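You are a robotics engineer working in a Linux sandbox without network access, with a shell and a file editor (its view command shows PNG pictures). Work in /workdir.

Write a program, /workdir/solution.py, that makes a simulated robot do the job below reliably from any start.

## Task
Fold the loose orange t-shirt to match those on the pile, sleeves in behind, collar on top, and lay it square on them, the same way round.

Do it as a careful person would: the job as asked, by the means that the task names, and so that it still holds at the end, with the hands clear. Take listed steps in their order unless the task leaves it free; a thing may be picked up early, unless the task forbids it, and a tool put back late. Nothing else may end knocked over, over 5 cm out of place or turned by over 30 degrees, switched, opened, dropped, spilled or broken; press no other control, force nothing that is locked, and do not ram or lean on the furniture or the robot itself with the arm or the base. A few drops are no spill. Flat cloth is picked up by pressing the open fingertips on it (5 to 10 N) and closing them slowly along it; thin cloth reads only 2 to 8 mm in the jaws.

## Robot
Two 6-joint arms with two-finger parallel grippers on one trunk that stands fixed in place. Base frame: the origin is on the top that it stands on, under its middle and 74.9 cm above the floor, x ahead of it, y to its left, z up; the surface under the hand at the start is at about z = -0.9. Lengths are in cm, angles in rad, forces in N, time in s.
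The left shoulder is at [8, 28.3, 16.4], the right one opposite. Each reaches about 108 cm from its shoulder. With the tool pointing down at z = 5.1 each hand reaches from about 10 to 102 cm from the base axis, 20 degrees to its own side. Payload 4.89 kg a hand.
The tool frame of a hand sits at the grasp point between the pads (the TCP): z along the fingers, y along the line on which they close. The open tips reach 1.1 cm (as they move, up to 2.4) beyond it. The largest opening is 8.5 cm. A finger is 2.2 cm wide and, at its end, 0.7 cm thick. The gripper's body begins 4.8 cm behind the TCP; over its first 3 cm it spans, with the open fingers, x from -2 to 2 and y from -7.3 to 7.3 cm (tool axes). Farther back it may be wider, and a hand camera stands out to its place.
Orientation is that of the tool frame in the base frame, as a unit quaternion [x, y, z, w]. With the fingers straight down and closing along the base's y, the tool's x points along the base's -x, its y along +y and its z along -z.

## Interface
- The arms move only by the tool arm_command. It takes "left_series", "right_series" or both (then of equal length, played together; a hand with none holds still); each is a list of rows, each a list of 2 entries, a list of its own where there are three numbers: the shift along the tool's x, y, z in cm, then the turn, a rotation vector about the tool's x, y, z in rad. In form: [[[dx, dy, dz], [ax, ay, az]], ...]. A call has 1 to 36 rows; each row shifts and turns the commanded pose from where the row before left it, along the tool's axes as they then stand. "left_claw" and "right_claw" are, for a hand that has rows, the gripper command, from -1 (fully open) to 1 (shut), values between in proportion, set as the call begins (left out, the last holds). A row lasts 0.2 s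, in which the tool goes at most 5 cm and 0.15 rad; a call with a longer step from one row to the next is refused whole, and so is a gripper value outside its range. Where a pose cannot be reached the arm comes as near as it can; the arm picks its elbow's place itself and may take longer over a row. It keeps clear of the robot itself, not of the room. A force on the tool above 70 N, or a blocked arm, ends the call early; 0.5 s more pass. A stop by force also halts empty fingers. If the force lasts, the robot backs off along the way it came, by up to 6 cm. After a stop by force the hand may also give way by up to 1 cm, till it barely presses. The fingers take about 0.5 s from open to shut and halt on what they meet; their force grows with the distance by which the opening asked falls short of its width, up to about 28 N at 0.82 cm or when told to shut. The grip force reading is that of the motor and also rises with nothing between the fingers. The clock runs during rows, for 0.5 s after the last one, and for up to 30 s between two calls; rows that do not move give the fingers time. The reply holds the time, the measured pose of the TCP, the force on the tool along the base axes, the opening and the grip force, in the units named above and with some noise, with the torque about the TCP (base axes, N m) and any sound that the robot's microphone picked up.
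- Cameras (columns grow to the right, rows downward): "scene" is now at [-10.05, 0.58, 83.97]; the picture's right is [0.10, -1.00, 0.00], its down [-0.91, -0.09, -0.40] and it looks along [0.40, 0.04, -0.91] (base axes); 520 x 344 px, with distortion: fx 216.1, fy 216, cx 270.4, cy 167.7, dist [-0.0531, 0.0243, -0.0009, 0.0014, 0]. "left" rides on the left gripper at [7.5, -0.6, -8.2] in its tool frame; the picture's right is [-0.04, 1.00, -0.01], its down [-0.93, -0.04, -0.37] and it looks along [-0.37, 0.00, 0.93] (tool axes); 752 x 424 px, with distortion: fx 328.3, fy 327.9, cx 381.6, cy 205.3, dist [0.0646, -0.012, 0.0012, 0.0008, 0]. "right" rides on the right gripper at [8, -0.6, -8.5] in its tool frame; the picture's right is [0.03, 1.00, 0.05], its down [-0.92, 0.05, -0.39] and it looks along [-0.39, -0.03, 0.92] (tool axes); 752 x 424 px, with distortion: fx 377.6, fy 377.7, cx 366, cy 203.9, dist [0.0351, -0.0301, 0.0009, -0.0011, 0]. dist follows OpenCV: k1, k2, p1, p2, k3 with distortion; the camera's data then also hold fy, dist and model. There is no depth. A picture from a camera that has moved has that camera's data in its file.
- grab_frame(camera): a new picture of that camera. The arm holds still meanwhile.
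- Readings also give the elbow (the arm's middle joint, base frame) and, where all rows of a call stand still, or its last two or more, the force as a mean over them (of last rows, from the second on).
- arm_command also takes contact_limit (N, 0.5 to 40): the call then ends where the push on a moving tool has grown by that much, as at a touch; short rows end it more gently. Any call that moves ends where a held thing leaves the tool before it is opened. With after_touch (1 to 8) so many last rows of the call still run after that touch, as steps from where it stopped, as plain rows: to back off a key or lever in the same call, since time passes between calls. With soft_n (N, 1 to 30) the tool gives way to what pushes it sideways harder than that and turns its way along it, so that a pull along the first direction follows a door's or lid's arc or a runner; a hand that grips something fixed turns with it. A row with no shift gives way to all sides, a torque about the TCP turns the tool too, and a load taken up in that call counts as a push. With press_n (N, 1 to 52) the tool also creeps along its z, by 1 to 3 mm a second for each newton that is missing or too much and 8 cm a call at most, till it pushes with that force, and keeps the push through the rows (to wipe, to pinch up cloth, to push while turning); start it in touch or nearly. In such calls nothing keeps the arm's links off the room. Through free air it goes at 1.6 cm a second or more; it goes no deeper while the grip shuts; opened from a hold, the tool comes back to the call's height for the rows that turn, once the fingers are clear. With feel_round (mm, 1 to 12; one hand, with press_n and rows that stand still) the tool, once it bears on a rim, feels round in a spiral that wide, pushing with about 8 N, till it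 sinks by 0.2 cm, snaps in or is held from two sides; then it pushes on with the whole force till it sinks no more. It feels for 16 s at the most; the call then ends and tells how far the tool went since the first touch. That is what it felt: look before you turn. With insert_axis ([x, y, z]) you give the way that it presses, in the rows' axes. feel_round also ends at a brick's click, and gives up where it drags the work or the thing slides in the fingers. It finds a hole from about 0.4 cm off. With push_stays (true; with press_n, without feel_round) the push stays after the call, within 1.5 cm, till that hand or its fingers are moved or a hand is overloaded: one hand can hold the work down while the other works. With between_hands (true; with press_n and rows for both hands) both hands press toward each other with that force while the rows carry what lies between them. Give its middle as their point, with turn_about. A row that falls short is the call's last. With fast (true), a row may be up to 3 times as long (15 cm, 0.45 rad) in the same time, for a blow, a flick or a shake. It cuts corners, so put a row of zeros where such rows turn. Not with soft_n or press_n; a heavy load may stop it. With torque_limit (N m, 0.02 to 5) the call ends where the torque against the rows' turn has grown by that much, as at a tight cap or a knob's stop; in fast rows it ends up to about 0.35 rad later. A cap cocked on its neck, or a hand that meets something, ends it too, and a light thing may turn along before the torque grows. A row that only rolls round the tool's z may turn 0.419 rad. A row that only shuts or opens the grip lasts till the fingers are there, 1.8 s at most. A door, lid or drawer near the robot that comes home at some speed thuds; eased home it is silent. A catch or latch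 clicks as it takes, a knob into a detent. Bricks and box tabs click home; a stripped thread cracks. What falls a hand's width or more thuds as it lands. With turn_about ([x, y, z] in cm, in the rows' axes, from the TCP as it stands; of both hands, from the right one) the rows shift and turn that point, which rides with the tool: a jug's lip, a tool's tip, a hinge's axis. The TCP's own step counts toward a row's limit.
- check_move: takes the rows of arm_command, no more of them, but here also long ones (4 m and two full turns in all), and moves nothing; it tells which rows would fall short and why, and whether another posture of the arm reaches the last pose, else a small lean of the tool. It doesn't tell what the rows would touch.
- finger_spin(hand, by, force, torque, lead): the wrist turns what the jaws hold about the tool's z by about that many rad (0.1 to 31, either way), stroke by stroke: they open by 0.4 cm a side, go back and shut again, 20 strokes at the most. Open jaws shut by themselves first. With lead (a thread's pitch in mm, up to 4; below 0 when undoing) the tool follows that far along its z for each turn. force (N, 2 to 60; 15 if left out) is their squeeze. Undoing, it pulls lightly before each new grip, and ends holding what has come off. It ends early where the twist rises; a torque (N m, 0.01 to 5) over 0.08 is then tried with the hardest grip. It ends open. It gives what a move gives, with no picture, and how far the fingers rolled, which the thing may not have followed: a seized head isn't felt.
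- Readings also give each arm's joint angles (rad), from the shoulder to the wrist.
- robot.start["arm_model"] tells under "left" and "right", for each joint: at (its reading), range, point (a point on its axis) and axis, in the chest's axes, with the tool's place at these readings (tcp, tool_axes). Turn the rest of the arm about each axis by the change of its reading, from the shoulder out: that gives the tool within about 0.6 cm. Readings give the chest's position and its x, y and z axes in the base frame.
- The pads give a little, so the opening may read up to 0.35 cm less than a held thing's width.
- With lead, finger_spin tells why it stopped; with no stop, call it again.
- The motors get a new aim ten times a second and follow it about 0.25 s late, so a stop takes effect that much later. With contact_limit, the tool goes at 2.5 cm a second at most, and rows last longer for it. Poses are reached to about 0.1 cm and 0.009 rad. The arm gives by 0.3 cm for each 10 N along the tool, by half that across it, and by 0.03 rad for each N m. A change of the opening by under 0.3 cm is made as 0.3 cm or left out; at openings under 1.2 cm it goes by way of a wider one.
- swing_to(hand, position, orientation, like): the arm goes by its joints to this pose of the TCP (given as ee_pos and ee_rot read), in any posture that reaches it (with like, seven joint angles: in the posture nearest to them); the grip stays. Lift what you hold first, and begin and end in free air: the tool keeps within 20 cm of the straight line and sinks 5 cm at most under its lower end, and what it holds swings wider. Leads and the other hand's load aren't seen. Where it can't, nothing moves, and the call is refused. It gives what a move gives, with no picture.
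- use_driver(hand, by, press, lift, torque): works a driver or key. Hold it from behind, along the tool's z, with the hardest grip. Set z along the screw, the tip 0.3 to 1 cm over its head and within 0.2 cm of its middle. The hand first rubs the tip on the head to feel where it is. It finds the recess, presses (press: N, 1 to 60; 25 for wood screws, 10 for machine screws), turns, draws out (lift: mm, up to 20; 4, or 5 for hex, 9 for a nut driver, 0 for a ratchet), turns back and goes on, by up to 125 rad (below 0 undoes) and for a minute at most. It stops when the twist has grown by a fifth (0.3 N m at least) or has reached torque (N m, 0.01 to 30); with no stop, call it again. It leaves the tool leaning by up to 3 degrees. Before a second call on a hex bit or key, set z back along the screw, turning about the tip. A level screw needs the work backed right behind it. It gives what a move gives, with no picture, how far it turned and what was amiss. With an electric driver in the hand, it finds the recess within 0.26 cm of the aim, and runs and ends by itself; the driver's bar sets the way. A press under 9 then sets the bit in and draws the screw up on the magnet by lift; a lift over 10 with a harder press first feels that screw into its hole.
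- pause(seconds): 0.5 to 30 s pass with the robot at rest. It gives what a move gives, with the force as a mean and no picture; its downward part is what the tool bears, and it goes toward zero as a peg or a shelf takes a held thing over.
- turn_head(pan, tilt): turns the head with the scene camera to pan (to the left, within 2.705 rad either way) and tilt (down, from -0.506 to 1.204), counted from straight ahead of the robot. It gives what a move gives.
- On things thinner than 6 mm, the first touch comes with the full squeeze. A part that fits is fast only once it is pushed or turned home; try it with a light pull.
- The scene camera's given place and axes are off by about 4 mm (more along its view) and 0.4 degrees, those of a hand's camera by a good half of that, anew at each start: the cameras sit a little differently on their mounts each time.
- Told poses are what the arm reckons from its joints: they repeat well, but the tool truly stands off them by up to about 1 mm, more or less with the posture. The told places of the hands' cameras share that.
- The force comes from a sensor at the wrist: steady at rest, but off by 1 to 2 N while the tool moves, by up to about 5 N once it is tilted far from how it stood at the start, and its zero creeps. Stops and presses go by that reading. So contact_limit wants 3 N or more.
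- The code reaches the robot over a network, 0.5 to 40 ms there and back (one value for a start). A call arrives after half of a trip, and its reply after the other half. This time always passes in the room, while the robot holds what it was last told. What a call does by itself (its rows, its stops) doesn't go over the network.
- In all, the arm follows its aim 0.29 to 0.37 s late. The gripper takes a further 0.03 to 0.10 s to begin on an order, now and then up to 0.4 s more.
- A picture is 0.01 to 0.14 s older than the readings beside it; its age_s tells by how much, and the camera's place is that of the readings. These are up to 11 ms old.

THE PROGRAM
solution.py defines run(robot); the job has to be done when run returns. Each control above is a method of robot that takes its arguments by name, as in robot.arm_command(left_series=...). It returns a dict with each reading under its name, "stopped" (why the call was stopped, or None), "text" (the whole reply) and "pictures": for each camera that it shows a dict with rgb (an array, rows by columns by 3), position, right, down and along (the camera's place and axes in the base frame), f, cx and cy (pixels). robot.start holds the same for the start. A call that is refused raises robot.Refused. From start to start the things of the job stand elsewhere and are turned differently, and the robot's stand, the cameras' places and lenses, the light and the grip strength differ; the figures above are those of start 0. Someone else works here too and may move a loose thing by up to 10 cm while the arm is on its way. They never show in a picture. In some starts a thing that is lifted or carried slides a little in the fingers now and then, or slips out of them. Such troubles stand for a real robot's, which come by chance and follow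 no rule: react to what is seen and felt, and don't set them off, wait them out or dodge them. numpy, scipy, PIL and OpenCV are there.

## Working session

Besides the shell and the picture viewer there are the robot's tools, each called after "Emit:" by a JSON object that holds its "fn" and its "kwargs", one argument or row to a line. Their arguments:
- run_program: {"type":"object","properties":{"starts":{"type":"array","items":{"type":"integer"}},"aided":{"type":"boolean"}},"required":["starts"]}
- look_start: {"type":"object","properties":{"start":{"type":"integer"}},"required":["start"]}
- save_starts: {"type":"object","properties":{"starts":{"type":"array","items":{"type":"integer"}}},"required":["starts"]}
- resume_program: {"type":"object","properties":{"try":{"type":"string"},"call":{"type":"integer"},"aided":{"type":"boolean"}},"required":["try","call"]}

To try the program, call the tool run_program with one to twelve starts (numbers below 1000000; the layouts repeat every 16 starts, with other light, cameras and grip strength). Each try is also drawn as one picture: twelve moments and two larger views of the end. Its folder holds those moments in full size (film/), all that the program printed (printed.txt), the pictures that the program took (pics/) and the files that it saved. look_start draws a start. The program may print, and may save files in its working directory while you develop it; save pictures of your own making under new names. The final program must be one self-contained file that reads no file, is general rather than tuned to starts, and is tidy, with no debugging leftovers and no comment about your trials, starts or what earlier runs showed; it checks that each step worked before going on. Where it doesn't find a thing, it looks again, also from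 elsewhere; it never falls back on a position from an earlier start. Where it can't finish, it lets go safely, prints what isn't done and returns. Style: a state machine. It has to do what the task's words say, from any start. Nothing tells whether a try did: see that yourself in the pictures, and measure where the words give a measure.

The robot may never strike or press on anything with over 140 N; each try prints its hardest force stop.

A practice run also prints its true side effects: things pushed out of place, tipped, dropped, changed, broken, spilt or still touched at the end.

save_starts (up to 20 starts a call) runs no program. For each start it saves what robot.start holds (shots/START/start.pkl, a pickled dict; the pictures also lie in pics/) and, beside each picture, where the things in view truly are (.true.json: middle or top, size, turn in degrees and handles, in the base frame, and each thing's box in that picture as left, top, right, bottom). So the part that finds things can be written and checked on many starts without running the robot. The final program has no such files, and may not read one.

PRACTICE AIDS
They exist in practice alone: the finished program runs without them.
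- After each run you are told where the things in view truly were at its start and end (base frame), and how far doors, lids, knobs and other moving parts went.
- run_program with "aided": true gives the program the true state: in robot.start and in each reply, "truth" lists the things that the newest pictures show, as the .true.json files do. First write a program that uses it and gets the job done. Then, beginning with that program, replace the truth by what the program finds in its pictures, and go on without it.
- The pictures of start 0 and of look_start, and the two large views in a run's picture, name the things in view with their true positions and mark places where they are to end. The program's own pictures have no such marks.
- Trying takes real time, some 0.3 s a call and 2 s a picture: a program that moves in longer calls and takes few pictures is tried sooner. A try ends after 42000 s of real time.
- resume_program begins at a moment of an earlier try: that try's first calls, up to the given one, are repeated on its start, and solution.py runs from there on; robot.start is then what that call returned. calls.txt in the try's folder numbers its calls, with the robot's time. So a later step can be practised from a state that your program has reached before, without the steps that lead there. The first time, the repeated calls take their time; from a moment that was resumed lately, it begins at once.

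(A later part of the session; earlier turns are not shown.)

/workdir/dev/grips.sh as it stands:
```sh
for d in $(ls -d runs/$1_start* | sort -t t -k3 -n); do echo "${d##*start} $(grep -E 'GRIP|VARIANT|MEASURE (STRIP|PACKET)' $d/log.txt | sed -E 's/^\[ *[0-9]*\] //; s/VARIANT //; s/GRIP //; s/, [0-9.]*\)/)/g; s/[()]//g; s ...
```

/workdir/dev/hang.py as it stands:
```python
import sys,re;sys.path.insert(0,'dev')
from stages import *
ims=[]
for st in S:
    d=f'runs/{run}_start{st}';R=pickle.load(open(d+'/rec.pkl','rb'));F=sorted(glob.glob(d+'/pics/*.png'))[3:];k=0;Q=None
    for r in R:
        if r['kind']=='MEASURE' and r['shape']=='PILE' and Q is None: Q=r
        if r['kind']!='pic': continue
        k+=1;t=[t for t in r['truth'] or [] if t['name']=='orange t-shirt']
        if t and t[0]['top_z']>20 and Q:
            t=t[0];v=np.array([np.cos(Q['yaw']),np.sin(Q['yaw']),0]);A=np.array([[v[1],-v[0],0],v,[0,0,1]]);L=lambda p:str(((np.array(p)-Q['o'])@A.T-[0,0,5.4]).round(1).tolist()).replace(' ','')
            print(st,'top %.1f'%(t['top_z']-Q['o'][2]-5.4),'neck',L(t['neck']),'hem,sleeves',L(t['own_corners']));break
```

Emit:
{"fn": "run_program", "kwargs": {
  "starts": [0,1,4,5,6,7,9,10,11,13,14,15],
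  "aided": true
}}

```text
start 0: the program ran to its end; ended at 343 s after 195 calls; force stops 0; side effects: none; picture: runs/020_start0/film.png
truly, at the start (base frame, cm): orange t-shirt middle [33.4, 2.9, -0.7], its own corners (two of the hem, then the upper outer ends) [[5.4, -2.5, -0.8], [29.6, -25.3, -0.7], [59.4, -6.2, -0.8], [22.8, 28.5, -0.6]], the middle of its top edge [47.3, 17.7, -0.8], 100% lying open; folded orange t-shirt middle [60.5, -28.2, 4.0]; folded orange t-shirt middle [60.0, -27.8, 2.0]; folded orange t-shirt middle [60.3, -28.6, 0.0]
truly, at the end (base frame, cm): orange t-shirt middle [59.7, -29.1, 5.0], its own corners (two of the hem, then the upper outer ends) [[61.6, -18.6, 4.7], [65.6, -22.9, 4.6], [55.1, -23.6, 5.3], [67.6, -30.0, 5.6]], the middle of its top edge [66.4, -19.0, 5.1], 27% lying open; folded orange t-shirt middle [60.4, -28.3, 3.2]; folded orange t-shirt middle [60.0, -27.8, 1.6]; folded orange t-shirt middle [60.3, -28.6, -0.1]
The shirt lies folded on the pile.

start 1: the program ran to its end; ended at 351 s after 199 calls; force stops 0; side effects: none; picture: runs/020_start1/film.png
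truly, at the start (base frame, cm): orange t-shirt middle [48.2, 23.0, -0.3], its own corners (two of the hem, then the upper outer ends) [[25.5, 40.2, -0.3], [24.7, 6.9, -0.3], [59.1, -2.5, -0.2], [60.3, 47.9, -0.2]], the middle of its top edge [68.5, 22.5, -0.3], 100% lying open; folded orange t-shirt middle [25.8, -14.4, 4.4]; folded orange t-shirt middle [25.3, -14.0, 2.4]; folded orange t-shirt middle [25.6, -14.8, 0.5]
truly, at the end (base frame, cm): orange t-shirt middle [24.4, -15.8, 5.4], its own corners (two of the hem, then the upper outer ends) [[25.5, -4.6, 5.4], [31.6, -8.5, 5.0], [19.4, -10.0, 6.0], [29.7, -17.0, 5.1]], the middle of its top edge [29.5, -5.0, 5.5], 27% lying open; folded orange t-shirt middle [25.7, -14.4, 3.6]; folded orange t-shirt middle [25.3, -14.0, 2.0]; folded orange t-shirt middle [25.6, -14.8, 0.3]
The shirt lies folded on the pile.

start 4: the program ran to its end; ended at 354 s after 195 calls; force stops 0; side effects: none; picture: runs/020_start4/film.png
truly, at the start (base frame, cm): orange t-shirt middle [27.1, 2.4, 0.0], its own corners (two of the hem, then the upper outer ends) [[3.1, -13.0, -0.1], [34.1, -25.3, 0.0], [54.8, 3.8, 0.0], [7.9, 22.3, 0.0]], the middle of its top edge [34.6, 21.3, -0.1], 100% lying open; folded orange t-shirt middle [55.9, -21.1, 4.7]; folded orange t-shirt middle [55.6, -20.6, 2.7]; folded orange t-shirt middle [55.5, -21.4, 0.7]
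truly, at the end (base frame, cm): orange t-shirt middle [55.0, -21.7, 5.8], its own corners (two of the hem, then the upper outer ends) [[61.6, -12.8, 5.5], [63.9, -19.7, 5.2], [53.0, -16.6, 6.0], [61.5, -25.6, 6.6]], the middle of its top edge [64.9, -15.7, 5.8], 26% lying open; folded orange t-shirt middle [55.7, -21.2, 3.9]; folded orange t-shirt middle [55.5, -20.6, 2.3]; folded orange t-shirt middle [55.5, -21.4, 0.6]
The shirt lies folded on the pile.

start 5: the program ran to its end; ended at 376 s after 196 calls; force stops 0; side effects: none; picture: runs/020_start5/film.png
truly, at the start (base frame, cm): orange t-shirt middle [42.0, 7.7, -0.5], its own corners (two of the hem, then the upper outer ends) [[14.4, 14.8, -0.6], [26.4, -16.2, -0.5], [61.7, -11.7, -0.4], [43.5, 35.3, -0.5]], the middle of its top edge [60.9, 15.0, -0.6], 100% lying open; folded orange t-shirt middle [54.4, -43.0, 4.2]; folded orange t-shirt middle [54.3, -42.4, 2.2]; folded orange t-shirt middle [53.9, -43.2, 0.2]
truly, at the end (base frame, cm): orange t-shirt middle [49.4, -44.8, 4.8], its own corners (two of the hem, then the upper outer ends) [[58.5, -40.2, 4.6], [59.6, -43.8, 4.8], [49.4, -38.7, 4.6], [54.6, -50.6, 5.1]], the middle of its top edge [61.0, -41.9, 5.1], 26% lying open; folded orange t-shirt middle [50.1, -44.7, 2.6]; folded orange t-shirt middle [54.1, -42.4, 1.7]; folded orange t-shirt middle [53.9, -43.2, 0.0]
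The shirt lies folded on the pile.

start 6: the program ran to its end; ended at 383 s after 197 calls; force stops 0; side effects: none; picture: runs/020_start6/film.png
truly, at the start (base frame, cm): orange t-shirt middle [46.4, 24.9, 0.2], its own corners (two of the hem, then the upper outer ends) [[28.5, 47.2, 0.2], [19.6, 15.1, 0.2], [50.7, -2.4, 0.3], [64.1, 46.2, 0.2]], the middle of its top edge [65.9, 19.6, 0.2], 100% lying open; folded orange t-shirt middle [23.9, -14.6, 4.9]; folded orange t-shirt middle [24.4, -14.3, 2.9]; folded orange t-shirt middle [23.6, -14.3, 1.0]
truly, at the end (base frame, cm): orange t-shirt middle [23.0, -11.8, 6.1], its own corners (two of the hem, then the upper outer ends) [[32.1, -17.1, 5.9], [26.3, -19.8, 5.4], [30.9, -10.7, 7.3], [20.2, -16.0, 5.9]], the middle of its top edge [31.6, -20.8, 6.1], 26% lying open; folded orange t-shirt middle [23.9, -14.5, 4.3]; folded orange t-shirt middle [24.4, -14.2, 2.7]; folded orange t-shirt middle [23.6, -14.3, 0.9]
The shirt lies folded on the pile.

start 7: the program ran to its end; ended at 361 s after 195 calls; force stops 0; side effects: none; picture: runs/020_start7/film.png
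truly, at the start (base frame, cm): orange t-shirt middle [27.7, -14.9, 0.1], its own corners (two of the hem, then the upper outer ends) [[55.8, -19.7, 0.0], [41.3, 10.2, 0.1], [6.4, 2.8, 0.2], [28.5, -42.5, 0.1]], the middle of its top edge [9.5, -23.7, 0.0], 100% lying open
truly, at the end (base frame, cm): orange t-shirt middle [34.5, 37.3, 5.4], its own corners (two of the hem, then the upper outer ends) [[26.3, 30.8, 5.6], [25.7, 35.8, 4.9], [33.6, 29.3, 6.0], [31.0, 42.4, 5.3]], the middle of its top edge [23.8, 32.3, 5.8], 25% lying open; folded orange t-shirt middle [32.7, 37.7, 3.7]; folded orange t-shirt middle [31.6, 36.8, 2.2]; folded orange t-shirt middle [31.7, 37.5, 0.7]
The shirt lies folded on the pile.

start 9: the program ran to its end; ended at 365 s after 196 calls; force stops 0; side effects: none; picture: runs/020_start9/film.png
truly, at the start (base frame, cm): orange t-shirt middle [42.0, 20.0, -0.4], its own corners (two of the hem, then the upper outer ends) [[21.0, 39.4, -0.4], [16.9, 6.3, -0.4], [50.2, -6.4, -0.3], [56.4, 43.6, -0.3]], the middle of its top edge [62.1, 17.5, -0.4], 100% lying open; folded orange t-shirt middle [21.7, -12.5, 4.4]; folded orange t-shirt middle [21.8, -11.9, 2.4]; folded orange t-shirt middle [21.3, -12.6, 0.4]
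truly, at the end (base frame, cm): orange t-shirt middle [20.9, -12.4, 5.3], its own corners (two of the hem, then the upper outer ends) [[30.4, -10.6, 4.8], [30.0, -14.5, 4.8], [24.4, -6.3, 6.3], [24.4, -17.8, 5.5]], the middle of its top edge [32.5, -12.5, 5.3], 26% lying open; folded orange t-shirt middle [21.6, -12.6, 3.6]; folded orange t-shirt middle [21.7, -11.9, 2.0]; folded orange t-shirt middle [21.2, -12.6, 0.3]
The shirt lies folded on the pile.

start 10: the program ran to its end; ended at 369 s after 196 calls; force stops 0; side effects: none; picture: runs/020_start10/film.png
truly, at the start (base frame, cm): orange t-shirt middle [28.7, 3.1, -0.4], its own corners (two of the hem, then the upper outer ends) [[53.7, -10.8, -0.5], [49.8, 22.3, -0.4], [14.5, 26.8, -0.4], [20.3, -23.3, -0.3]], the middle of its top edge [8.6, 0.8, -0.5], 100% lying open; folded orange t-shirt middle [34.8, 38.0, 4.3]; folded orange t-shirt middle [34.2, 38.1, 2.3]; folded orange t-shirt middle [34.8, 37.5, 0.4]
truly, at the end (base frame, cm): orange t-shirt middle [35.0, 37.1, 5.2], its own corners (two of the hem, then the upper outer ends) [[31.6, 46.2, 4.7], [36.6, 46.9, 5.1], [29.3, 38.2, 5.1], [42.0, 40.6, 5.7]], the middle of its top edge [35.4, 49.1, 5.2], 26% lying open; folded orange t-shirt middle [34.7, 37.9, 3.4]; folded orange t-shirt middle [34.1, 38.0, 1.8]; folded orange t-shirt middle [34.8, 37.5, 0.2]
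The shirt lies folded on the pile.

start 11: the program ran to its end; ended at 337 s after 188 calls; force stops 0; side effects: none; picture: runs/020_start11/film.png
truly, at the start (base frame, cm): orange t-shirt middle [36.7, 6.1, -0.6], its own corners (two of the hem, then the upper outer ends) [[30.6, 34.0, -0.6], [8.4, 9.2, -0.6], [28.4, -20.3, -0.5], [62.1, 17.2, -0.5]], the middle of its top edge [51.8, -7.4, -0.6], 100% lying open
truly, at the end (base frame, cm): orange t-shirt middle [-9.0, -16.4, 5.2], its own corners (two of the hem, then the upper outer ends) [[-0.2, -23.1, 5.7], [-5.0, -24.9, 5.1], [-1.6, -15.4, 5.6], [-11.8, -21.0, 5.1]], the middle of its top edge [-2.5, -26.5, 5.3], 27% lying open; folded orange t-shirt middle [-8.7, -17.8, 3.4]; folded orange t-shirt middle [-8.1, -17.7, 1.8]
smooth: no way to reach the work
The shirt lies folded on the pile.

start 13: the program ran to its end; ended at 409 s after 202 calls; force stops 0; side effects: none; picture: runs/020_start13/film.png
truly, at the start (base frame, cm): orange t-shirt middle [35.2, 8.3, 0.1], its own corners (two of the hem, then the upper outer ends) [[20.3, 32.6, 0.0], [7.4, 1.9, 0.1], [36.1, -19.4, 0.1], [55.5, 27.2, 0.1]], the middle of its top edge [53.9, 0.5, 0.0], 100% lying open
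truly, at the end (base frame, cm): orange t-shirt middle [-9.8, -22.6, 5.7], its own corners (two of the hem, then the upper outer ends) [[-1.2, -17.7, 5.3], [-1.1, -22.2, 5.1], [-7.4, -15.1, 6.4], [-7.1, -27.5, 5.6]], the middle of its top edge [1.6, -19.9, 5.8], 27% lying open; folded orange t-shirt middle [-7.9, -22.9, 4.0]; folded orange t-shirt middle [-7.9, -22.3, 2.3]
The shirt lies folded on the pile.

start 14: the program ran to its end; ended at 386 s after 198 calls; force stops 0; side effects: none; picture: runs/020_start14/film.png
truly, at the start (base frame, cm): orange t-shirt middle [28.4, 3.7, -0.5], its own corners (two of the hem, then the upper outer ends) [[52.8, -11.0, -0.6], [50.1, 22.2, -0.5], [14.9, 28.0, -0.5], [19.0, -22.3, -0.4]], the middle of its top edge [8.2, 2.1, -0.6], 100% lying open; folded orange t-shirt middle [37.3, 40.5, 4.2]; folded orange t-shirt middle [37.0, 40.0, 2.2]; folded orange t-shirt middle [37.7, 40.4, 0.3]
truly, at the end (base frame, cm): orange t-shirt middle [37.9, 39.9, 5.3], its own corners (two of the hem, then the upper outer ends) [[27.5, 40.4, 5.3], [29.8, 43.8, 4.8], [32.6, 34.0, 5.8], [37.9, 46.0, 5.0]], the middle of its top edge [26.4, 42.0, 5.3], 25% lying open; folded orange t-shirt middle [37.4, 40.5, 3.5]; folded orange t-shirt middle [37.1, 40.0, 1.9]
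The shirt lies folded on the pile.

start 15: the program ran to its end; ended at 366 s after 200 calls; force stops 0; side effects: none; picture: runs/020_start15/film.png
truly, at the start (base frame, cm): orange t-shirt middle [31.8, -20.3, 0.0], its own corners (two of the hem, then the upper outer ends) [[60.1, -23.0, 0.0], [43.3, 5.7, 0.0], [9.9, -4.1, -0.1], [34.5, -47.9, 0.1]], the middle of its top edge [14.2, -30.4, 0.0], 100% lying open; folded orange t-shirt middle [21.5, 24.1, 4.8]; folded orange t-shirt middle [21.5, 23.5, 2.7]
truly, at the end (base frame, cm): orange t-shirt middle [22.8, 23.9, 5.6], its own corners (two of the hem, then the upper outer ends) [[13.4, 18.4, 5.7], [13.3, 23.8, 5.2], [21.5, 16.3, 5.7], [19.2, 28.1, 5.3]], the middle of its top edge [11.9, 20.5, 6.4], 25% lying open; folded orange t-shirt middle [21.6, 24.1, 3.9]; folded orange t-shirt middle [21.5, 23.5, 2.3]
The shirt lies folded on the pile.
```

```bash
cd /workdir && sh dev/grips.sh 020; for w in 1 2 3 4; do W=$w python dev/final.py 020 0 1 4 5 6 7 9 10 13 14 15 > /tmp/o$w.txt; cp /tmp/f.png /tmp/f$w.png; done; cat /tmp/o1.txt; paste <(cut -d' ' -f1-7 /tmp/o2.txt) <(cut -d' ' -f2-7 /tmp/o3.txt) <(cut -d' ' -f2-7 /tmp/o4.txt)
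```

```text
0 [0.47, 0.36] [0.23, 0.29] S 1.00 [-0.1 -0.9] [0.47, 0.68] P 1.00 [-0.4 -0.3] [1.12] 
1 [0.43, 0.4] [0.32, 0.22] S 1.00 [-0.7 -1.9] [0.5, 0.43] P 1.00 [-0.2 -0.6] [0.97] 
4 [0.49, 0.52] [0.16, 0.29] S 1.00 [-0.4 -0.9] [0.43, 0.68] P 1.00 [-0.2 -0.5] [1.01] 
5 [0.48, 0.41] [0.24, 0.32] S 1.00 [-0.2 -1.3] [0.48, 0.71] P 1.00 [-0.6 -0.5] [1.16] 
6 [0.47, 0.37] [0.31, 0.37] S 1.00 [-0.7 -0.4] [0.4, 0.43] P 1.00 [-0.4  0.2] [1.12] 
7 [0.4, 0.47] [0.43, 0.37] S 1.00 [-1.4 -1.1] [0.59, 0.53] P 0.99 [-1.5 -0.2] [1.15] 
9 [0.43, 0.49] [0.29, 0.2] S 1.00 [-0.5 -1.8] [0.64, 0.61] P 1.00 [-0.5 -0.9] [1.13] 
10 [0.49, 0.34] [0.27, 0.3] S 1.00 [-0.7 -1.2] [0.61, 0.46] P 1.00 [-0.9 -0.4] [1.1] 
11 [0.6, 0.36] [0.24, 0.24] S 1.00 [-0.  -2.4] [0.6, 0.6] P 1.00 [-0.1 -1. ] [1.11] 
13 [0.39, 0.36] [0.28, 0.25] S 1.00 [-0.8 -1.5] [0.48, 0.53] P 0.99 [-0.7 -0.6] [1.2] 
14 [0.43, 0.59] [0.4, 0.43] S 0.99 [-1.5 -1.5] [0.43, 0.53] P 0.99 [-1.3 -0.5] [1.19] 
15 [0.56, 0.77] [0.32, 0.19] S 1.00 [-0.4 -1.2] [0.64, 0.45] P 1.00 [-0.3 -0.6] [0.91] 
0 top 5.0 centre [-0.1, 32.9, 2.3] neck [1.2, 44.0, 1.0] corners [[8.6, 43.4], [-7.7, 43.8], [-8.8, 24.8], [8.1, 23.1]]
1 top 5.2 centre [-0.3, 32.3, 1.7] neck [-0.3, 44.1, 0.4] corners [[7.5, 43.3], [-7.9, 43.6], [-8.7, 24.4], [8.7, 23.7]]
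4 top 4.2 centre [0.2, 32.8, 1.9] neck [1.6, 43.4, 0.6] corners [[-6.2, 44.3], [-8.9, 25.0], [8.8, 23.3], [7.7, 43.4]]
5 top 4.8 centre [0.1, 29.2, 2.3] neck [1.8, 40.5, 1.9] corners [[6.0, 39.9], [-3.5, 42.1], [-8.8, 21.1], [8.7, 20.2]]
6 top 4.4 centre [-0.8, 31.5, 1.9] neck [-0.9, 43.3, 0.6] corners [[-7.7, 43.9], [-8.7, 23.4], [6.2, 21.0], [7.3, 42.5]]
7 top 4.7 centre [-0.5, 31.6, 2.2] neck [-0.9, 42.2, 1.1] corners [[7.2, 42.8], [-7.8, 43.7], [-8.5, 23.0], [6.8, 22.2]]
9 top 4.5 centre [0.1, 33.2, 2.0] neck [1.0, 44.6, 0.8] corners [[5.9, 45.7], [-6.6, 44.5], [-7.9, 25.0], [8.3, 23.9]]
10 top 4.8 centre [0.3, 33.4, 2.1] neck [1.1, 45.2, 0.8] corners [[-7.6, 43.9], [-7.6, 24.2], [8.9, 25.1], [6.5, 46.6]]
13 top 4.9 centre [-0.2, 32.3, 1.8] neck [-0.3, 43.1, 0.6] corners [[8.1, 43.0], [-6.8, 44.3], [-8.3, 24.1], [8.5, 23.2]]
14 top 4.5 centre [0.2, 33.5, 2.0] neck [-0.5, 44.9, 0.6] corners [[-5.8, 46.2], [-7.9, 25.0], [7.7, 24.4], [7.3, 44.7]]
15 top 4.8 centre [-0.2, 33.3, 2.2] neck [-1.1, 44.7, 2.4] corners [[5.6, 44.0], [-7.6, 44.4], [-8.4, 24.1], [9.1, 25.9]]
0 top 3.6 centre [-0.2, 33.0, 1.9]	top 3.0 centre [-0.1, 32.9, 1.3]	top 2.6 centre [-0.0, 32.8, 0.7]
1 top 3.4 centre [-0.2, 32.2, 1.5]	top 2.9 centre [-0.3, 32.0, 1.1]	top 1.9 centre [-0.5, 31.9, 0.2]
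4 top 3.5 centre [0.2, 32.8, 1.6]	top 2.8 centre [0.2, 32.7, 1.1]	top 2.1 centre [0.2, 32.6, 0.4]
5 top 3.4 centre [0.2, 29.1, 1.7]	top 2.7 centre [0.2, 28.7, 1.1]	top 2.1 centre [0.2, 28.5, 0.5]
6 top 3.5 centre [-0.9, 31.4, 1.6]	top 2.9 centre [-1.1, 31.3, 1.1]	top 2.5 centre [-1.1, 31.1, 0.6]
7 top 3.7 centre [-0.7, 31.6, 1.7]	top 3.0 centre [-0.6, 31.4, 1.0]	top 2.2 centre [-0.8, 31.1, 0.3]
9 top 3.4 centre [0.1, 33.1, 1.7]	top 2.8 centre [0.1, 33.1, 1.1]	top 2.3 centre [0.1, 33.0, 0.5]
10 top 3.6 centre [0.3, 33.4, 1.8]	top 3.0 centre [0.3, 33.3, 1.2]	top 2.2 centre [0.3, 33.1, 0.5]
13 top 3.3 centre [-0.2, 32.2, 1.5]	top 2.6 centre [-0.2, 32.1, 1.1]	top 1.9 centre [-0.2, 31.9, 0.3]
14 top 3.5 centre [0.1, 33.4, 1.7]	top 2.8 centre [0.2, 33.2, 1.1]	top 2.3 centre [0.1, 32.9, 0.6]
15 top 3.5 centre [-0.2, 33.2, 1.8]	top 3.1 centre [-0.4, 32.9, 1.2]	top 2.6 centre [-0.3, 32.6, 0.4]
```

View /tmp/f1.png

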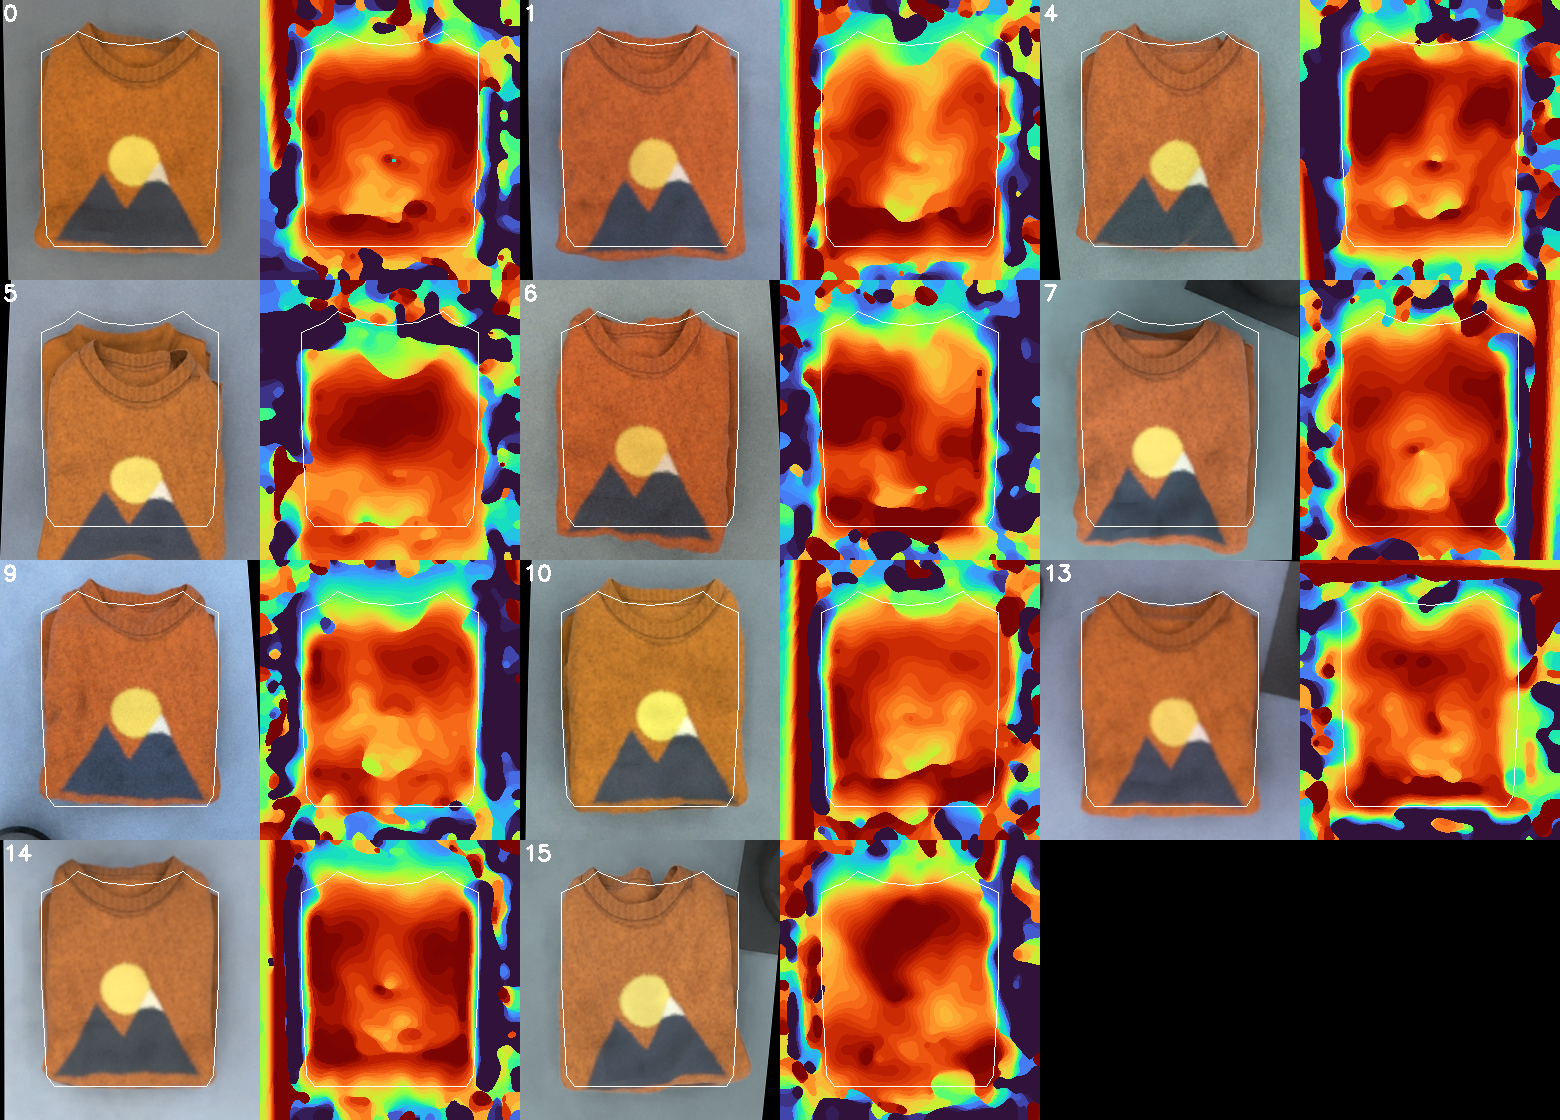

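View /tmp/f4.png

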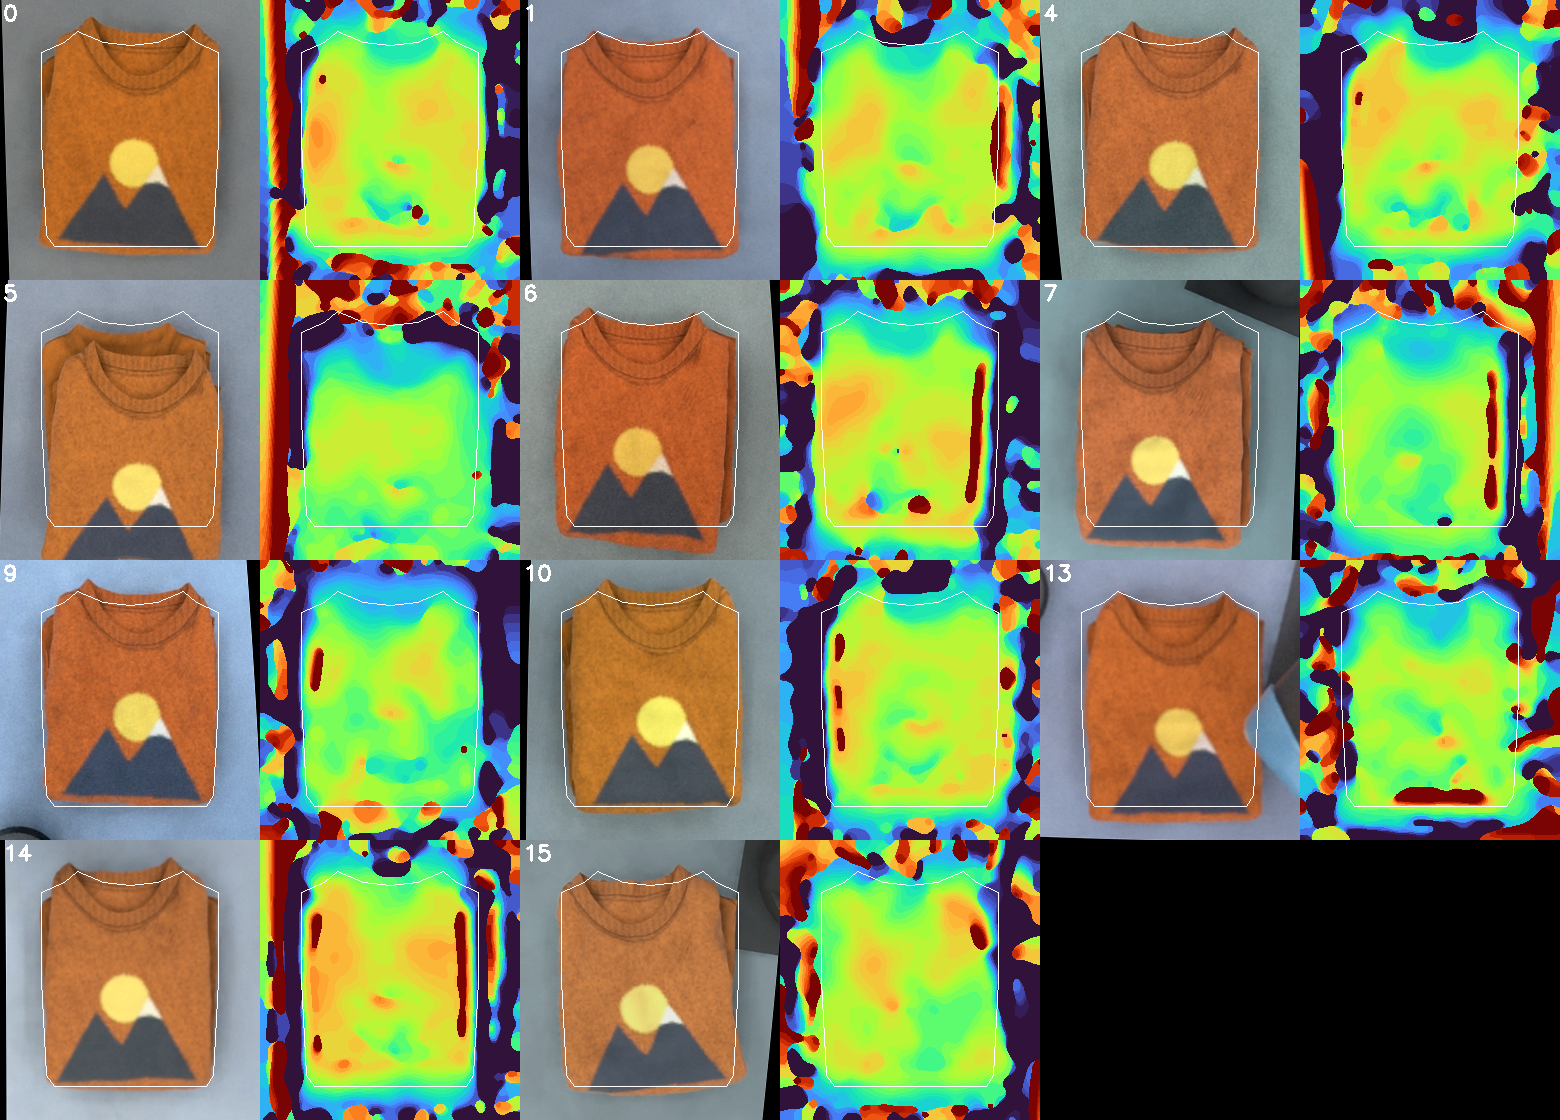

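```bash
cd /workdir && for s in 0 1 4 5 6 7 9 10 11 13 14 15; do echo "$s $(sed -n '/STATE lay_down/,/STATE smooth/p' runs/020_start$s/log.txt | grep BEGIN | head -1| cut -c8-) $(grep 'MEASURE PILE' runs/020_start$s/log.txt | cut -c20-)"; done; for s in 5 7 6 9; do sed -n '/STATE lay_down/,/STATE smooth/p' runs/020_start$s/log.txt | head -10 | cut -c8-170; done; python dev/hang.py 020
```

```text
0 BEGIN 4.0 {'right': [[-0.5, 0.0, 0.0], [-0.5, 0.0, 0.0]]}  [ 60.3 -27.9  -1.1] 63 agree 1.00 [0. 0.]
1 BEGIN -1.3 {'right': [[2.7, 0.0, 0.0], [2.7, 0.0, 0.0]]}  [ 25.8 -14.   -0.2] 64 agree 1.00 [0. 0.]
4 BEGIN 3.2 {'right': [[-0.9, 0.0, 0.0], [-0.9, 0.0, 0.0]]}  [ 56.2 -20.6   0. ] 37 agree 1.00 [0. 0.]
5 BEGIN 2.8 {'right': [[-1.2, 0.1, -0.3], [-1.2, 0.1, -0.3]]}  [ 54.6 -42.7  -1.1] 20 agree 1.00 [0. 0.]
6 BEGIN 1.6 {'left': [[-2.4, 0.0, 0.0], [-2.4, 0.0, 0.0]]}  [ 24.3 -14.8   0.1] 314 agree 1.00 [0. 0.]
7 BEGIN 2.8 {'left': [[2.0, 0.1, -0.3], [2.0, 0.1, -0.3]]}  [31.4 36.8 -0.3] 203 agree 1.00 [0. 0.]
9 BEGIN 3.1 {'right': [[1.6, 0.0, 0.0], [1.6, 0.0, 0.0]]}  [ 22.  -12.3  -0.6] 3 agree 1.00 [0. 0.]
10 BEGIN 4.0 {'left': [[0.0, 0.0, 0.0], [0.0, 0.0, 0.0]]}  [34.7 38.2 -0.7] 91 agree 1.00 [0. 0.]
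11 BEGIN -0.0 {'right': [[0.6, -0.4, -0.0], [0.6, -0.3, -0.1]]}  [ -8.3 -18.   -1.5] 304 agree 1.00 [0. 0.]
13 BEGIN 4.0 {'right': [[1.8, 0.0, 0.0], [1.8, 0.0, 0.0]]}  [ -7.6 -22.3   0. ] 13 agree 1.00 [0. 0.]
14 BEGIN 3.4 {'left': [[1.3, 0.2, -0.1], [1.3, 0.1, -0.0]]}  [36.7 40.1 -0.7] 165 agree 1.00 [0. 0.]
15 BEGIN 3.3 {'left': [[1.7, -0.2, -0.0], [1.7, -0.1, -0.0]]}  [21.3 24.  -0.2] 189 agree 1.00 [0. 0.]
STATE lay_down
100 t=192 {'right_series': 36, 'left_series': 36}  | l [50.73, 36.85, 42.41] F[0.3, 0.5, -0.3] w8.52 | r [66.9, -27.12, 29.58] F[0.0, -0.5, -0.5] w0.92 , tilt: [0.
101 t=195 {'right_series': 12, 'left_series': 12}  | l [50.13, 32.99, 40.0] F[0.0, 0.2, -0.1] w8.52 | r [65.83, -39.52, 26.33] F[1.0, -0.3, -1.2] w0.88 , tilt: [0.
BEGIN 2.8 {'right': [[-1.2, 0.1, -0.3], [-1.2, 0.1, -0.3]]}
102 t=196 {'right_series': 3}  | r [65.83, -39.5, 26.33] F[1.1, -0.4, -1.1] w0.88 , tilt: [0.0, 1.199]
103 pic scene
104 t=200 {'right_series': 14}  | r [49.34, -45.25, 7.98] F[2.9, -0.5, -0.1] w0.88 , tilt: [0.0, 1.199]
105 t=201 {'right_series': 1, 'right_claw': 0.18}  | r [50.76, -44.93, 7.93] F[1.4, -1.4, -1.7] w3.49 , tilt: [0.0, 1.199]
106 t=205 {'right_series': 13}  | r [42.97, -47.69, 16.53] F[0.8, -0.3, -0.5] w3.49 , tilt: [0.0, 1.199]
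108 t=208 {'right_series': 12, 'right_claw': -1.0, 'left_series': 12, 'left_claw': -1.0}  | l [50.12, 33.0, 40.01] F[0.2, 0.6, -0.2] w8.52 | r [64.45, -45.38, 28.4
STATE lay_down
100 t=181 {'left_series': 36, 'right_series': 36}  | l [21.27, 31.77, 26.87] F[0.1, 0.4, -1.1] w1.05 | r [49.94, -33.0, 39.98] F[-0.1, -0.3, 0.4] w8.53 , tilt: [0.
BEGIN 2.8 {'left': [[2.0, 0.1, -0.3], [2.0, 0.1, -0.3]]}
101 t=182 {'left_series': 3}  | l [21.29, 31.76, 26.88] F[-0.4, 0.8, -0.9] w1.05 , tilt: [0.0, 1.199]
102 pic scene
103 t=186 {'left_series': 14}  | l [37.15, 38.58, 8.96] F[-1.6, 1.4, -0.2] w0.99 , tilt: [0.0, 1.199]
104 t=186 {'left_series': 1, 'left_claw': 0.18}  | l [35.68, 37.82, 8.72] F[0.7, 2.5, -0.1] w3.53 , tilt: [0.0, 1.199]
105 t=190 {'left_series': 13}  | l [43.4, 41.15, 17.4] F[-0.5, 0.4, 0.3] w3.47 , tilt: [0.0, 1.199]
107 t=195 {'right_series': 24, 'right_claw': -1.0, 'left_series': 24, 'left_claw': -1.0}  | l [50.45, 48.75, 39.94] F[-0.8, 0.3, -0.5] w8.53 | r [41.36, 34.41, 26.
BEGIN -2.6 {'right': [[-1.2, 0.1, -0.2], [-1.2, 0.1, -0.2]]}
STATE lay_down
102 t=200 {'left_series': 36, 'right_series': 36}  | l [32.47, -23.04, 27.4] F[0.9, -0.6, 0.0] w0.93 | r [50.04, -33.03, 40.02] F[0.8, 0.3, -0.2] w8.53 , tilt: [0.
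BEGIN 1.6 {'left': [[-2.4, 0.0, 0.0], [-2.4, 0.0, 0.0]]}
103 t=201 {'left_series': 3}  | l [32.47, -23.04, 27.38] F[1.0, -0.5, -0.2] w0.93 , tilt: [0.0, 1.199]
104 pic scene
105 t=204 {'left_series': 14}  | l [20.68, -11.05, 9.83] F[-0.1, 0.1, 1.7] w0.93 , tilt: [0.0, 1.199]
106 t=205 {'left_series': 1, 'left_claw': 0.18}  | l [21.44, -11.83, 9.92] F[-0.7, 1.0, 0.6] w3.53 , tilt: [0.0, 1.199]
107 t=208 {'left_series': 12}  | l [15.48, -5.66, 17.68] F[-0.5, -0.2, 0.0] w3.53 , tilt: [0.0, 1.199]
109 t=214 {'right_series': 24, 'right_claw': -1.0, 'left_series': 24, 'left_claw': -1.0}  | l [50.06, 33.16, 39.82] F[-0.7, -0.9, 0.7] w8.53 | r [22.88, -5.07, 29.
BEGIN -2.5 {'right': [[0.8, 0.1, 0.1], [0.8, 0.1, 0.1]]}
STATE lay_down
101 t=176 {'right_series': 24, 'left_series': 24}  | l [50.05, 33.07, 39.96] F[-0.2, 0.7, 1.1] w8.53 | r [33.47, -11.58, 26.74] F[-0.3, 0.0, -1.0] w0.96 , tilt: [0
BEGIN 3.1 {'right': [[1.6, 0.0, 0.0], [1.6, 0.0, 0.0]]}
102 t=178 {'right_series': 3}  | r [33.47, -11.57, 26.73] F[-0.4, 0.1, -1.0] w0.96 , tilt: [0.0, 1.201]
103 pic scene
104 t=181 {'right_series': 14}  | r [16.45, -12.53, 8.73] F[0.6, 1.9, 1.5] w0.93 , tilt: [0.0, 1.201]
105 t=183 {'right_series': 1, 'right_claw': 0.18}  | r [17.77, -12.55, 8.8] F[-1.2, 1.5, 0.9] w3.57 , tilt: [0.0, 1.201]
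106 t=186 {'right_series': 13}  | r [9.37, -12.96, 17.08] F[-0.3, 0.3, -0.4] w3.57 , tilt: [0.0, 1.201]
108 t=189 {'right_series': 12, 'right_claw': -1.0, 'left_series': 12, 'left_claw': -1.0}  | l [50.05, 33.07, 39.97] F[-0.2, 0.6, 1.5] w8.53 | r [14.09, -6.53, 27.7
BEGIN -2.4 {'right': [[1.6, -0.0, 0.2], [1.6, -0.0, 0.2]]}
0 top 23.5 neck [0.3,47.4,3.5] hem,sleeves [[-3.3,45.3,4.7],[1.3,43.4,5.2],[-6.1,45.3,13.0],[6.5,46.1,12.2]]
1 top 23.3 neck [0.2,47.1,3.7] hem,sleeves [[-3.3,44.9,4.0],[2.1,44.0,4.1],[-6.3,45.2,12.5],[4.7,44.5,13.7]]
4 top 23.3 neck [1.0,47.6,3.7] hem,sleeves [[-2.1,45.6,3.6],[2.0,43.2,4.6],[-4.2,45.2,14.1],[6.9,45.6,12.1]]
5 top 23.4 neck [0.3,49.0,3.2] hem,sleeves [[-2.2,46.3,4.2],[0.2,45.1,4.6],[-4.8,43.4,12.7],[4.8,44.2,10.7]]
6 top 23.7 neck [-0.0,49.0,3.7] hem,sleeves [[-3.3,45.3,4.9],[2.0,43.3,6.0],[-6.4,46.5,11.6],[4.6,43.8,13.6]]
7 top 23.0 neck [-1.0,47.2,2.9] hem,sleeves [[-3.0,44.0,3.6],[0.9,42.5,4.7],[-7.1,45.6,11.3],[5.2,43.3,13.5]]
9 top 23.7 neck [-0.2,49.6,4.0] hem,sleeves [[-1.3,45.8,5.1],[1.4,45.5,4.6],[-5.6,45.8,11.6],[4.0,43.6,11.9]]
10 top 23.4 neck [0.3,48.9,3.7] hem,sleeves [[-3.0,43.9,4.8],[1.4,45.0,4.3],[-5.1,45.0,14.1],[6.5,45.9,12.1]]
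11 top 23.5 neck [-0.2,50.7,3.6] hem,sleeves [[-3.1,45.2,3.6],[0.2,46.5,5.1],[-5.5,44.7,11.5],[3.5,44.0,12.3]]
13 top 23.7 neck [-0.2,47.8,3.9] hem,sleeves [[-2.3,44.6,5.5],[1.3,44.6,5.3],[-6.7,46.0,12.4],[5.6,44.7,13.7]]
14 top 23.5 neck [-0.6,45.6,3.4] hem,sleeves [[-1.2,45.1,4.3],[1.9,44.1,4.5],[-6.3,46.5,11.3],[5.8,44.1,13.0]]
15 top 23.4 neck [-1.5,48.8,3.6] hem,sleeves [[-3.5,43.6,4.1],[0.3,42.3,4.7],[-5.6,43.8,12.0],[3.4,43.9,12.5]]
```

```bash
cd /workdir && sed -n '/STATE smooth/,$p' runs/020_start11/log.txt | grep -v "right_series\|left_series" | cut -c8-330 | head -20; grep -c CHECK runs/020_start*/log.txt; sed -n '/STATE smooth/,$p' runs/020_start9/log.txt | grep contact_limit | sed -n '11,30p' | cut -c8-140; for w in 1 2 3 4; do W=$w python dev/final.py 020 11; done
```

```text
STATE smooth
BEGIN -0.2 {'right': [[-1.0, 0.0, 0.0], [-1.0, 0.0, 0.0]]}
BEGIN -2.6 {'right': [[3.7, -0.2, -0.1], [3.7, -0.2, -0.1]]}
139 pic right
141 pic right
MEASURE STACK [ -7.3 -19.6  -1.5] 307 agree 0.95 [-0.7 -1.3]
STATE smooth
BEGIN -0.6 {'right': [[-1.0, 0.0, 0.0], [-1.0, 0.0, 0.0]]}
BEGIN -2.6 {'right': [[3.7, -0.2, -0.1], [3.7, -0.2, -0.1]]}
169 pic right
171 pic right
MEASURE STACK [ -7.3 -19.4  -1.5] 307 agree 0.96 [-0.9 -1.6]
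STATE smooth
172 CHECK right hand would fall short: row 35 (row 35: the arm would meet the robot's body; short by 1.0 cm and 0.0 rad; another posture of the arm reaches the last pose)
173 CHECK right hand would fall short: row 35 (row 35: the arm would meet the robot's body; short by 0.9 cm and 0.0 rad; another posture of the arm reaches the last pose)
174 CHECK right hand would fall short: row 35 (row 35: the arm would meet the robot's body; short by 0.9 cm and 0.0 rad; another posture of the arm reaches the last pose)
175 CHECK right hand would fall short: row 35 (row 35: the arm would meet the robot's body; short by 0.9 cm and 0.0 rad; another posture of the arm reaches the last pose)
176 CHECK right hand would fall short: row 35 (row 35: the arm would meet the robot's body; short by 0.9 cm and 0.0 rad; another posture of the arm reaches the last pose)
177 CHECK right hand would fall short: row 35 (row 35: the arm would meet the robot's body; short by 0.9 cm and 0.0 rad; another posture of the arm reaches the last pose)
178 CHECK right hand would fall short: row 35 (row 35: the arm would meet the robot's body; short by 0.9 cm and 0.0 rad; another posture of the arm reaches the last pose)
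runs/020_start0/log.txt:0
runs/020_start1/log.txt:0
runs/020_start10/log.txt:0
runs/020_start11/log.txt:8
runs/020_start13/log.txt:1
runs/020_start14/log.txt:0
runs/020_start15/log.txt:4
runs/020_start4/log.txt:0
runs/020_start5/log.txt:0
runs/020_start6/log.txt:0
runs/020_start7/log.txt:0
runs/020_start9/log.txt:0
143 t=253 {'contact_limit': 15, 'left_series': 5}  | l [12.94, -10.52, 6.93] F[-0.5, -0.3, 2.1] w8.53 , tilt: [0.0, 1.201]
145 t=257 {'contact_limit': 15, 'left_series': 5}  | l [13.23, -15.04, 6.91] F[-0.4, 0.7, 2.7] w8.53 , tilt: [0.0, 1.201]
147 t=261 {'contact_limit': 15, 'left_series': 5}  | l [17.04, -14.9, 6.9] F[-0.5, 0.2, 3.7] w8.53 , tilt: [0.0, 1.201]
149 t=266 {'contact_limit': 15, 'left_series': 5}  | l [16.75, -10.27, 7.02] F[-0.4, -0.3, 2.6] w8.53 , tilt: [0.0, 1.201]
151 t=270 {'contact_limit': 15, 'left_series': 5}  | l [20.53, -10.05, 6.98] F[-0.5, 0.0, 3.1] w8.53 , tilt: [0.0, 1.201]
153 t=274 {'contact_limit': 15, 'left_series': 5}  | l [20.76, -14.68, 6.94] F[-0.6, -0.6, 2.4] w8.53 , tilt: [0.0, 1.201]
155 t=278 {'contact_limit': 15, 'left_series': 5}  | l [24.66, -14.43, 7.05] F[0.4, 0.0, 3.3] w8.53 , tilt: [0.0, 1.201]
157 t=283 {'contact_limit': 15, 'left_series': 5}  | l [24.32, -9.83, 6.96] F[0.3, -0.1, 3.2] w8.53 , tilt: [0.0, 1.201]
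159 t=287 {'contact_limit': 15, 'left_series': 5}  | l [28.11, -9.66, 6.98] F[-0.2, -0.3, 2.3] w8.53 , tilt: [0.0, 1.201]
161 t=291 {'contact_limit': 15, 'left_series': 5}  | l [28.39, -14.3, 6.98] F[-0.3, -0.1, 2.0] w8.53 , tilt: [0.0, 1.201]
171 t=311 {'contact_limit': 15, 'left_series': 6}  | l [13.02, -10.48, 6.03] F[-0.7, -0.3, 5.9] w8.53 , tilt: [0.0, 1.201]
173 t=316 {'contact_limit': 15, 'left_series': 6}  | l [13.15, -15.11, 6.02] F[-0.6, 0.0, 2.5] w8.53 , tilt: [0.0, 1.201]
175 t=321 {'contact_limit': 15, 'left_series': 6}  | l [16.97, -14.87, 6.05] F[-0.4, -0.3, 3.6] w8.53 , tilt: [0.0, 1.201]
177 t=325 {'contact_limit': 15, 'left_series': 6}  | l [16.81, -10.29, 6.16] F[-0.1, 0.3, 4.9] w8.53 , tilt: [0.0, 1.201]
179 t=330 {'contact_limit': 15, 'left_series': 6}  | l [20.53, -10.06, 5.99] F[-0.3, 0.4, 3.7] w8.53 , tilt: [0.0, 1.201]
181 t=335 {'contact_limit': 15, 'left_series': 6}  | l [20.85, -14.73, 6.08] F[-0.4, 0.0, 4.9] w8.53 , tilt: [0.0, 1.201]
183 t=340 {'contact_limit': 15, 'left_series': 6}  | l [24.65, -14.45, 6.03] F[-0.4, -0.2, 4.0] w8.53 , tilt: [0.0, 1.201]
185 t=344 {'contact_limit': 15, 'left_series': 6}  | l [24.4, -9.94, 6.12] F[-0.1, 0.1, 5.5] w8.53 , tilt: [0.0, 1.201]
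187 t=349 {'contact_limit': 15, 'left_series': 6}  | l [28.13, -9.66, 5.98] F[0.0, -0.1, 3.5] w8.53 , tilt: [0.0, 1.201]
189 t=354 {'contact_limit': 15, 'left_series': 6}  | l [28.43, -14.26, 6.05] F[-0.8, -0.5, 4.2] w8.53 , tilt: [0.0, 1.201]
11 top 5.5 centre [-0.2, 32.7, 2.6] neck [-0.8, 44.0, 1.4] corners [[-3.7, 45.9], [-9.2, 24.9], [8.8, 23.3], [4.4, 46.2]]
11 top 3.9 centre [-0.2, 32.7, 2.1] neck [-0.2, 44.8, 1.5] corners [[-5.1, 45.8], [-9.3, 24.2], [8.8, 23.1], [5.3, 46.3]]
11 top 3.1 centre [-0.3, 32.4, 1.3] neck [-0.0, 44.5, 1.4] corners [[-4.9, 45.9], [-9.2, 23.9], [9.0, 22.9], [5.4, 45.9]]
11 top 3.1 centre [-0.3, 32.4, 1.3] neck [-0.0, 44.5, 1.4] corners [[-4.9, 45.9], [-9.2, 23.9], [9.0, 22.9], [5.4, 45.9]]
```

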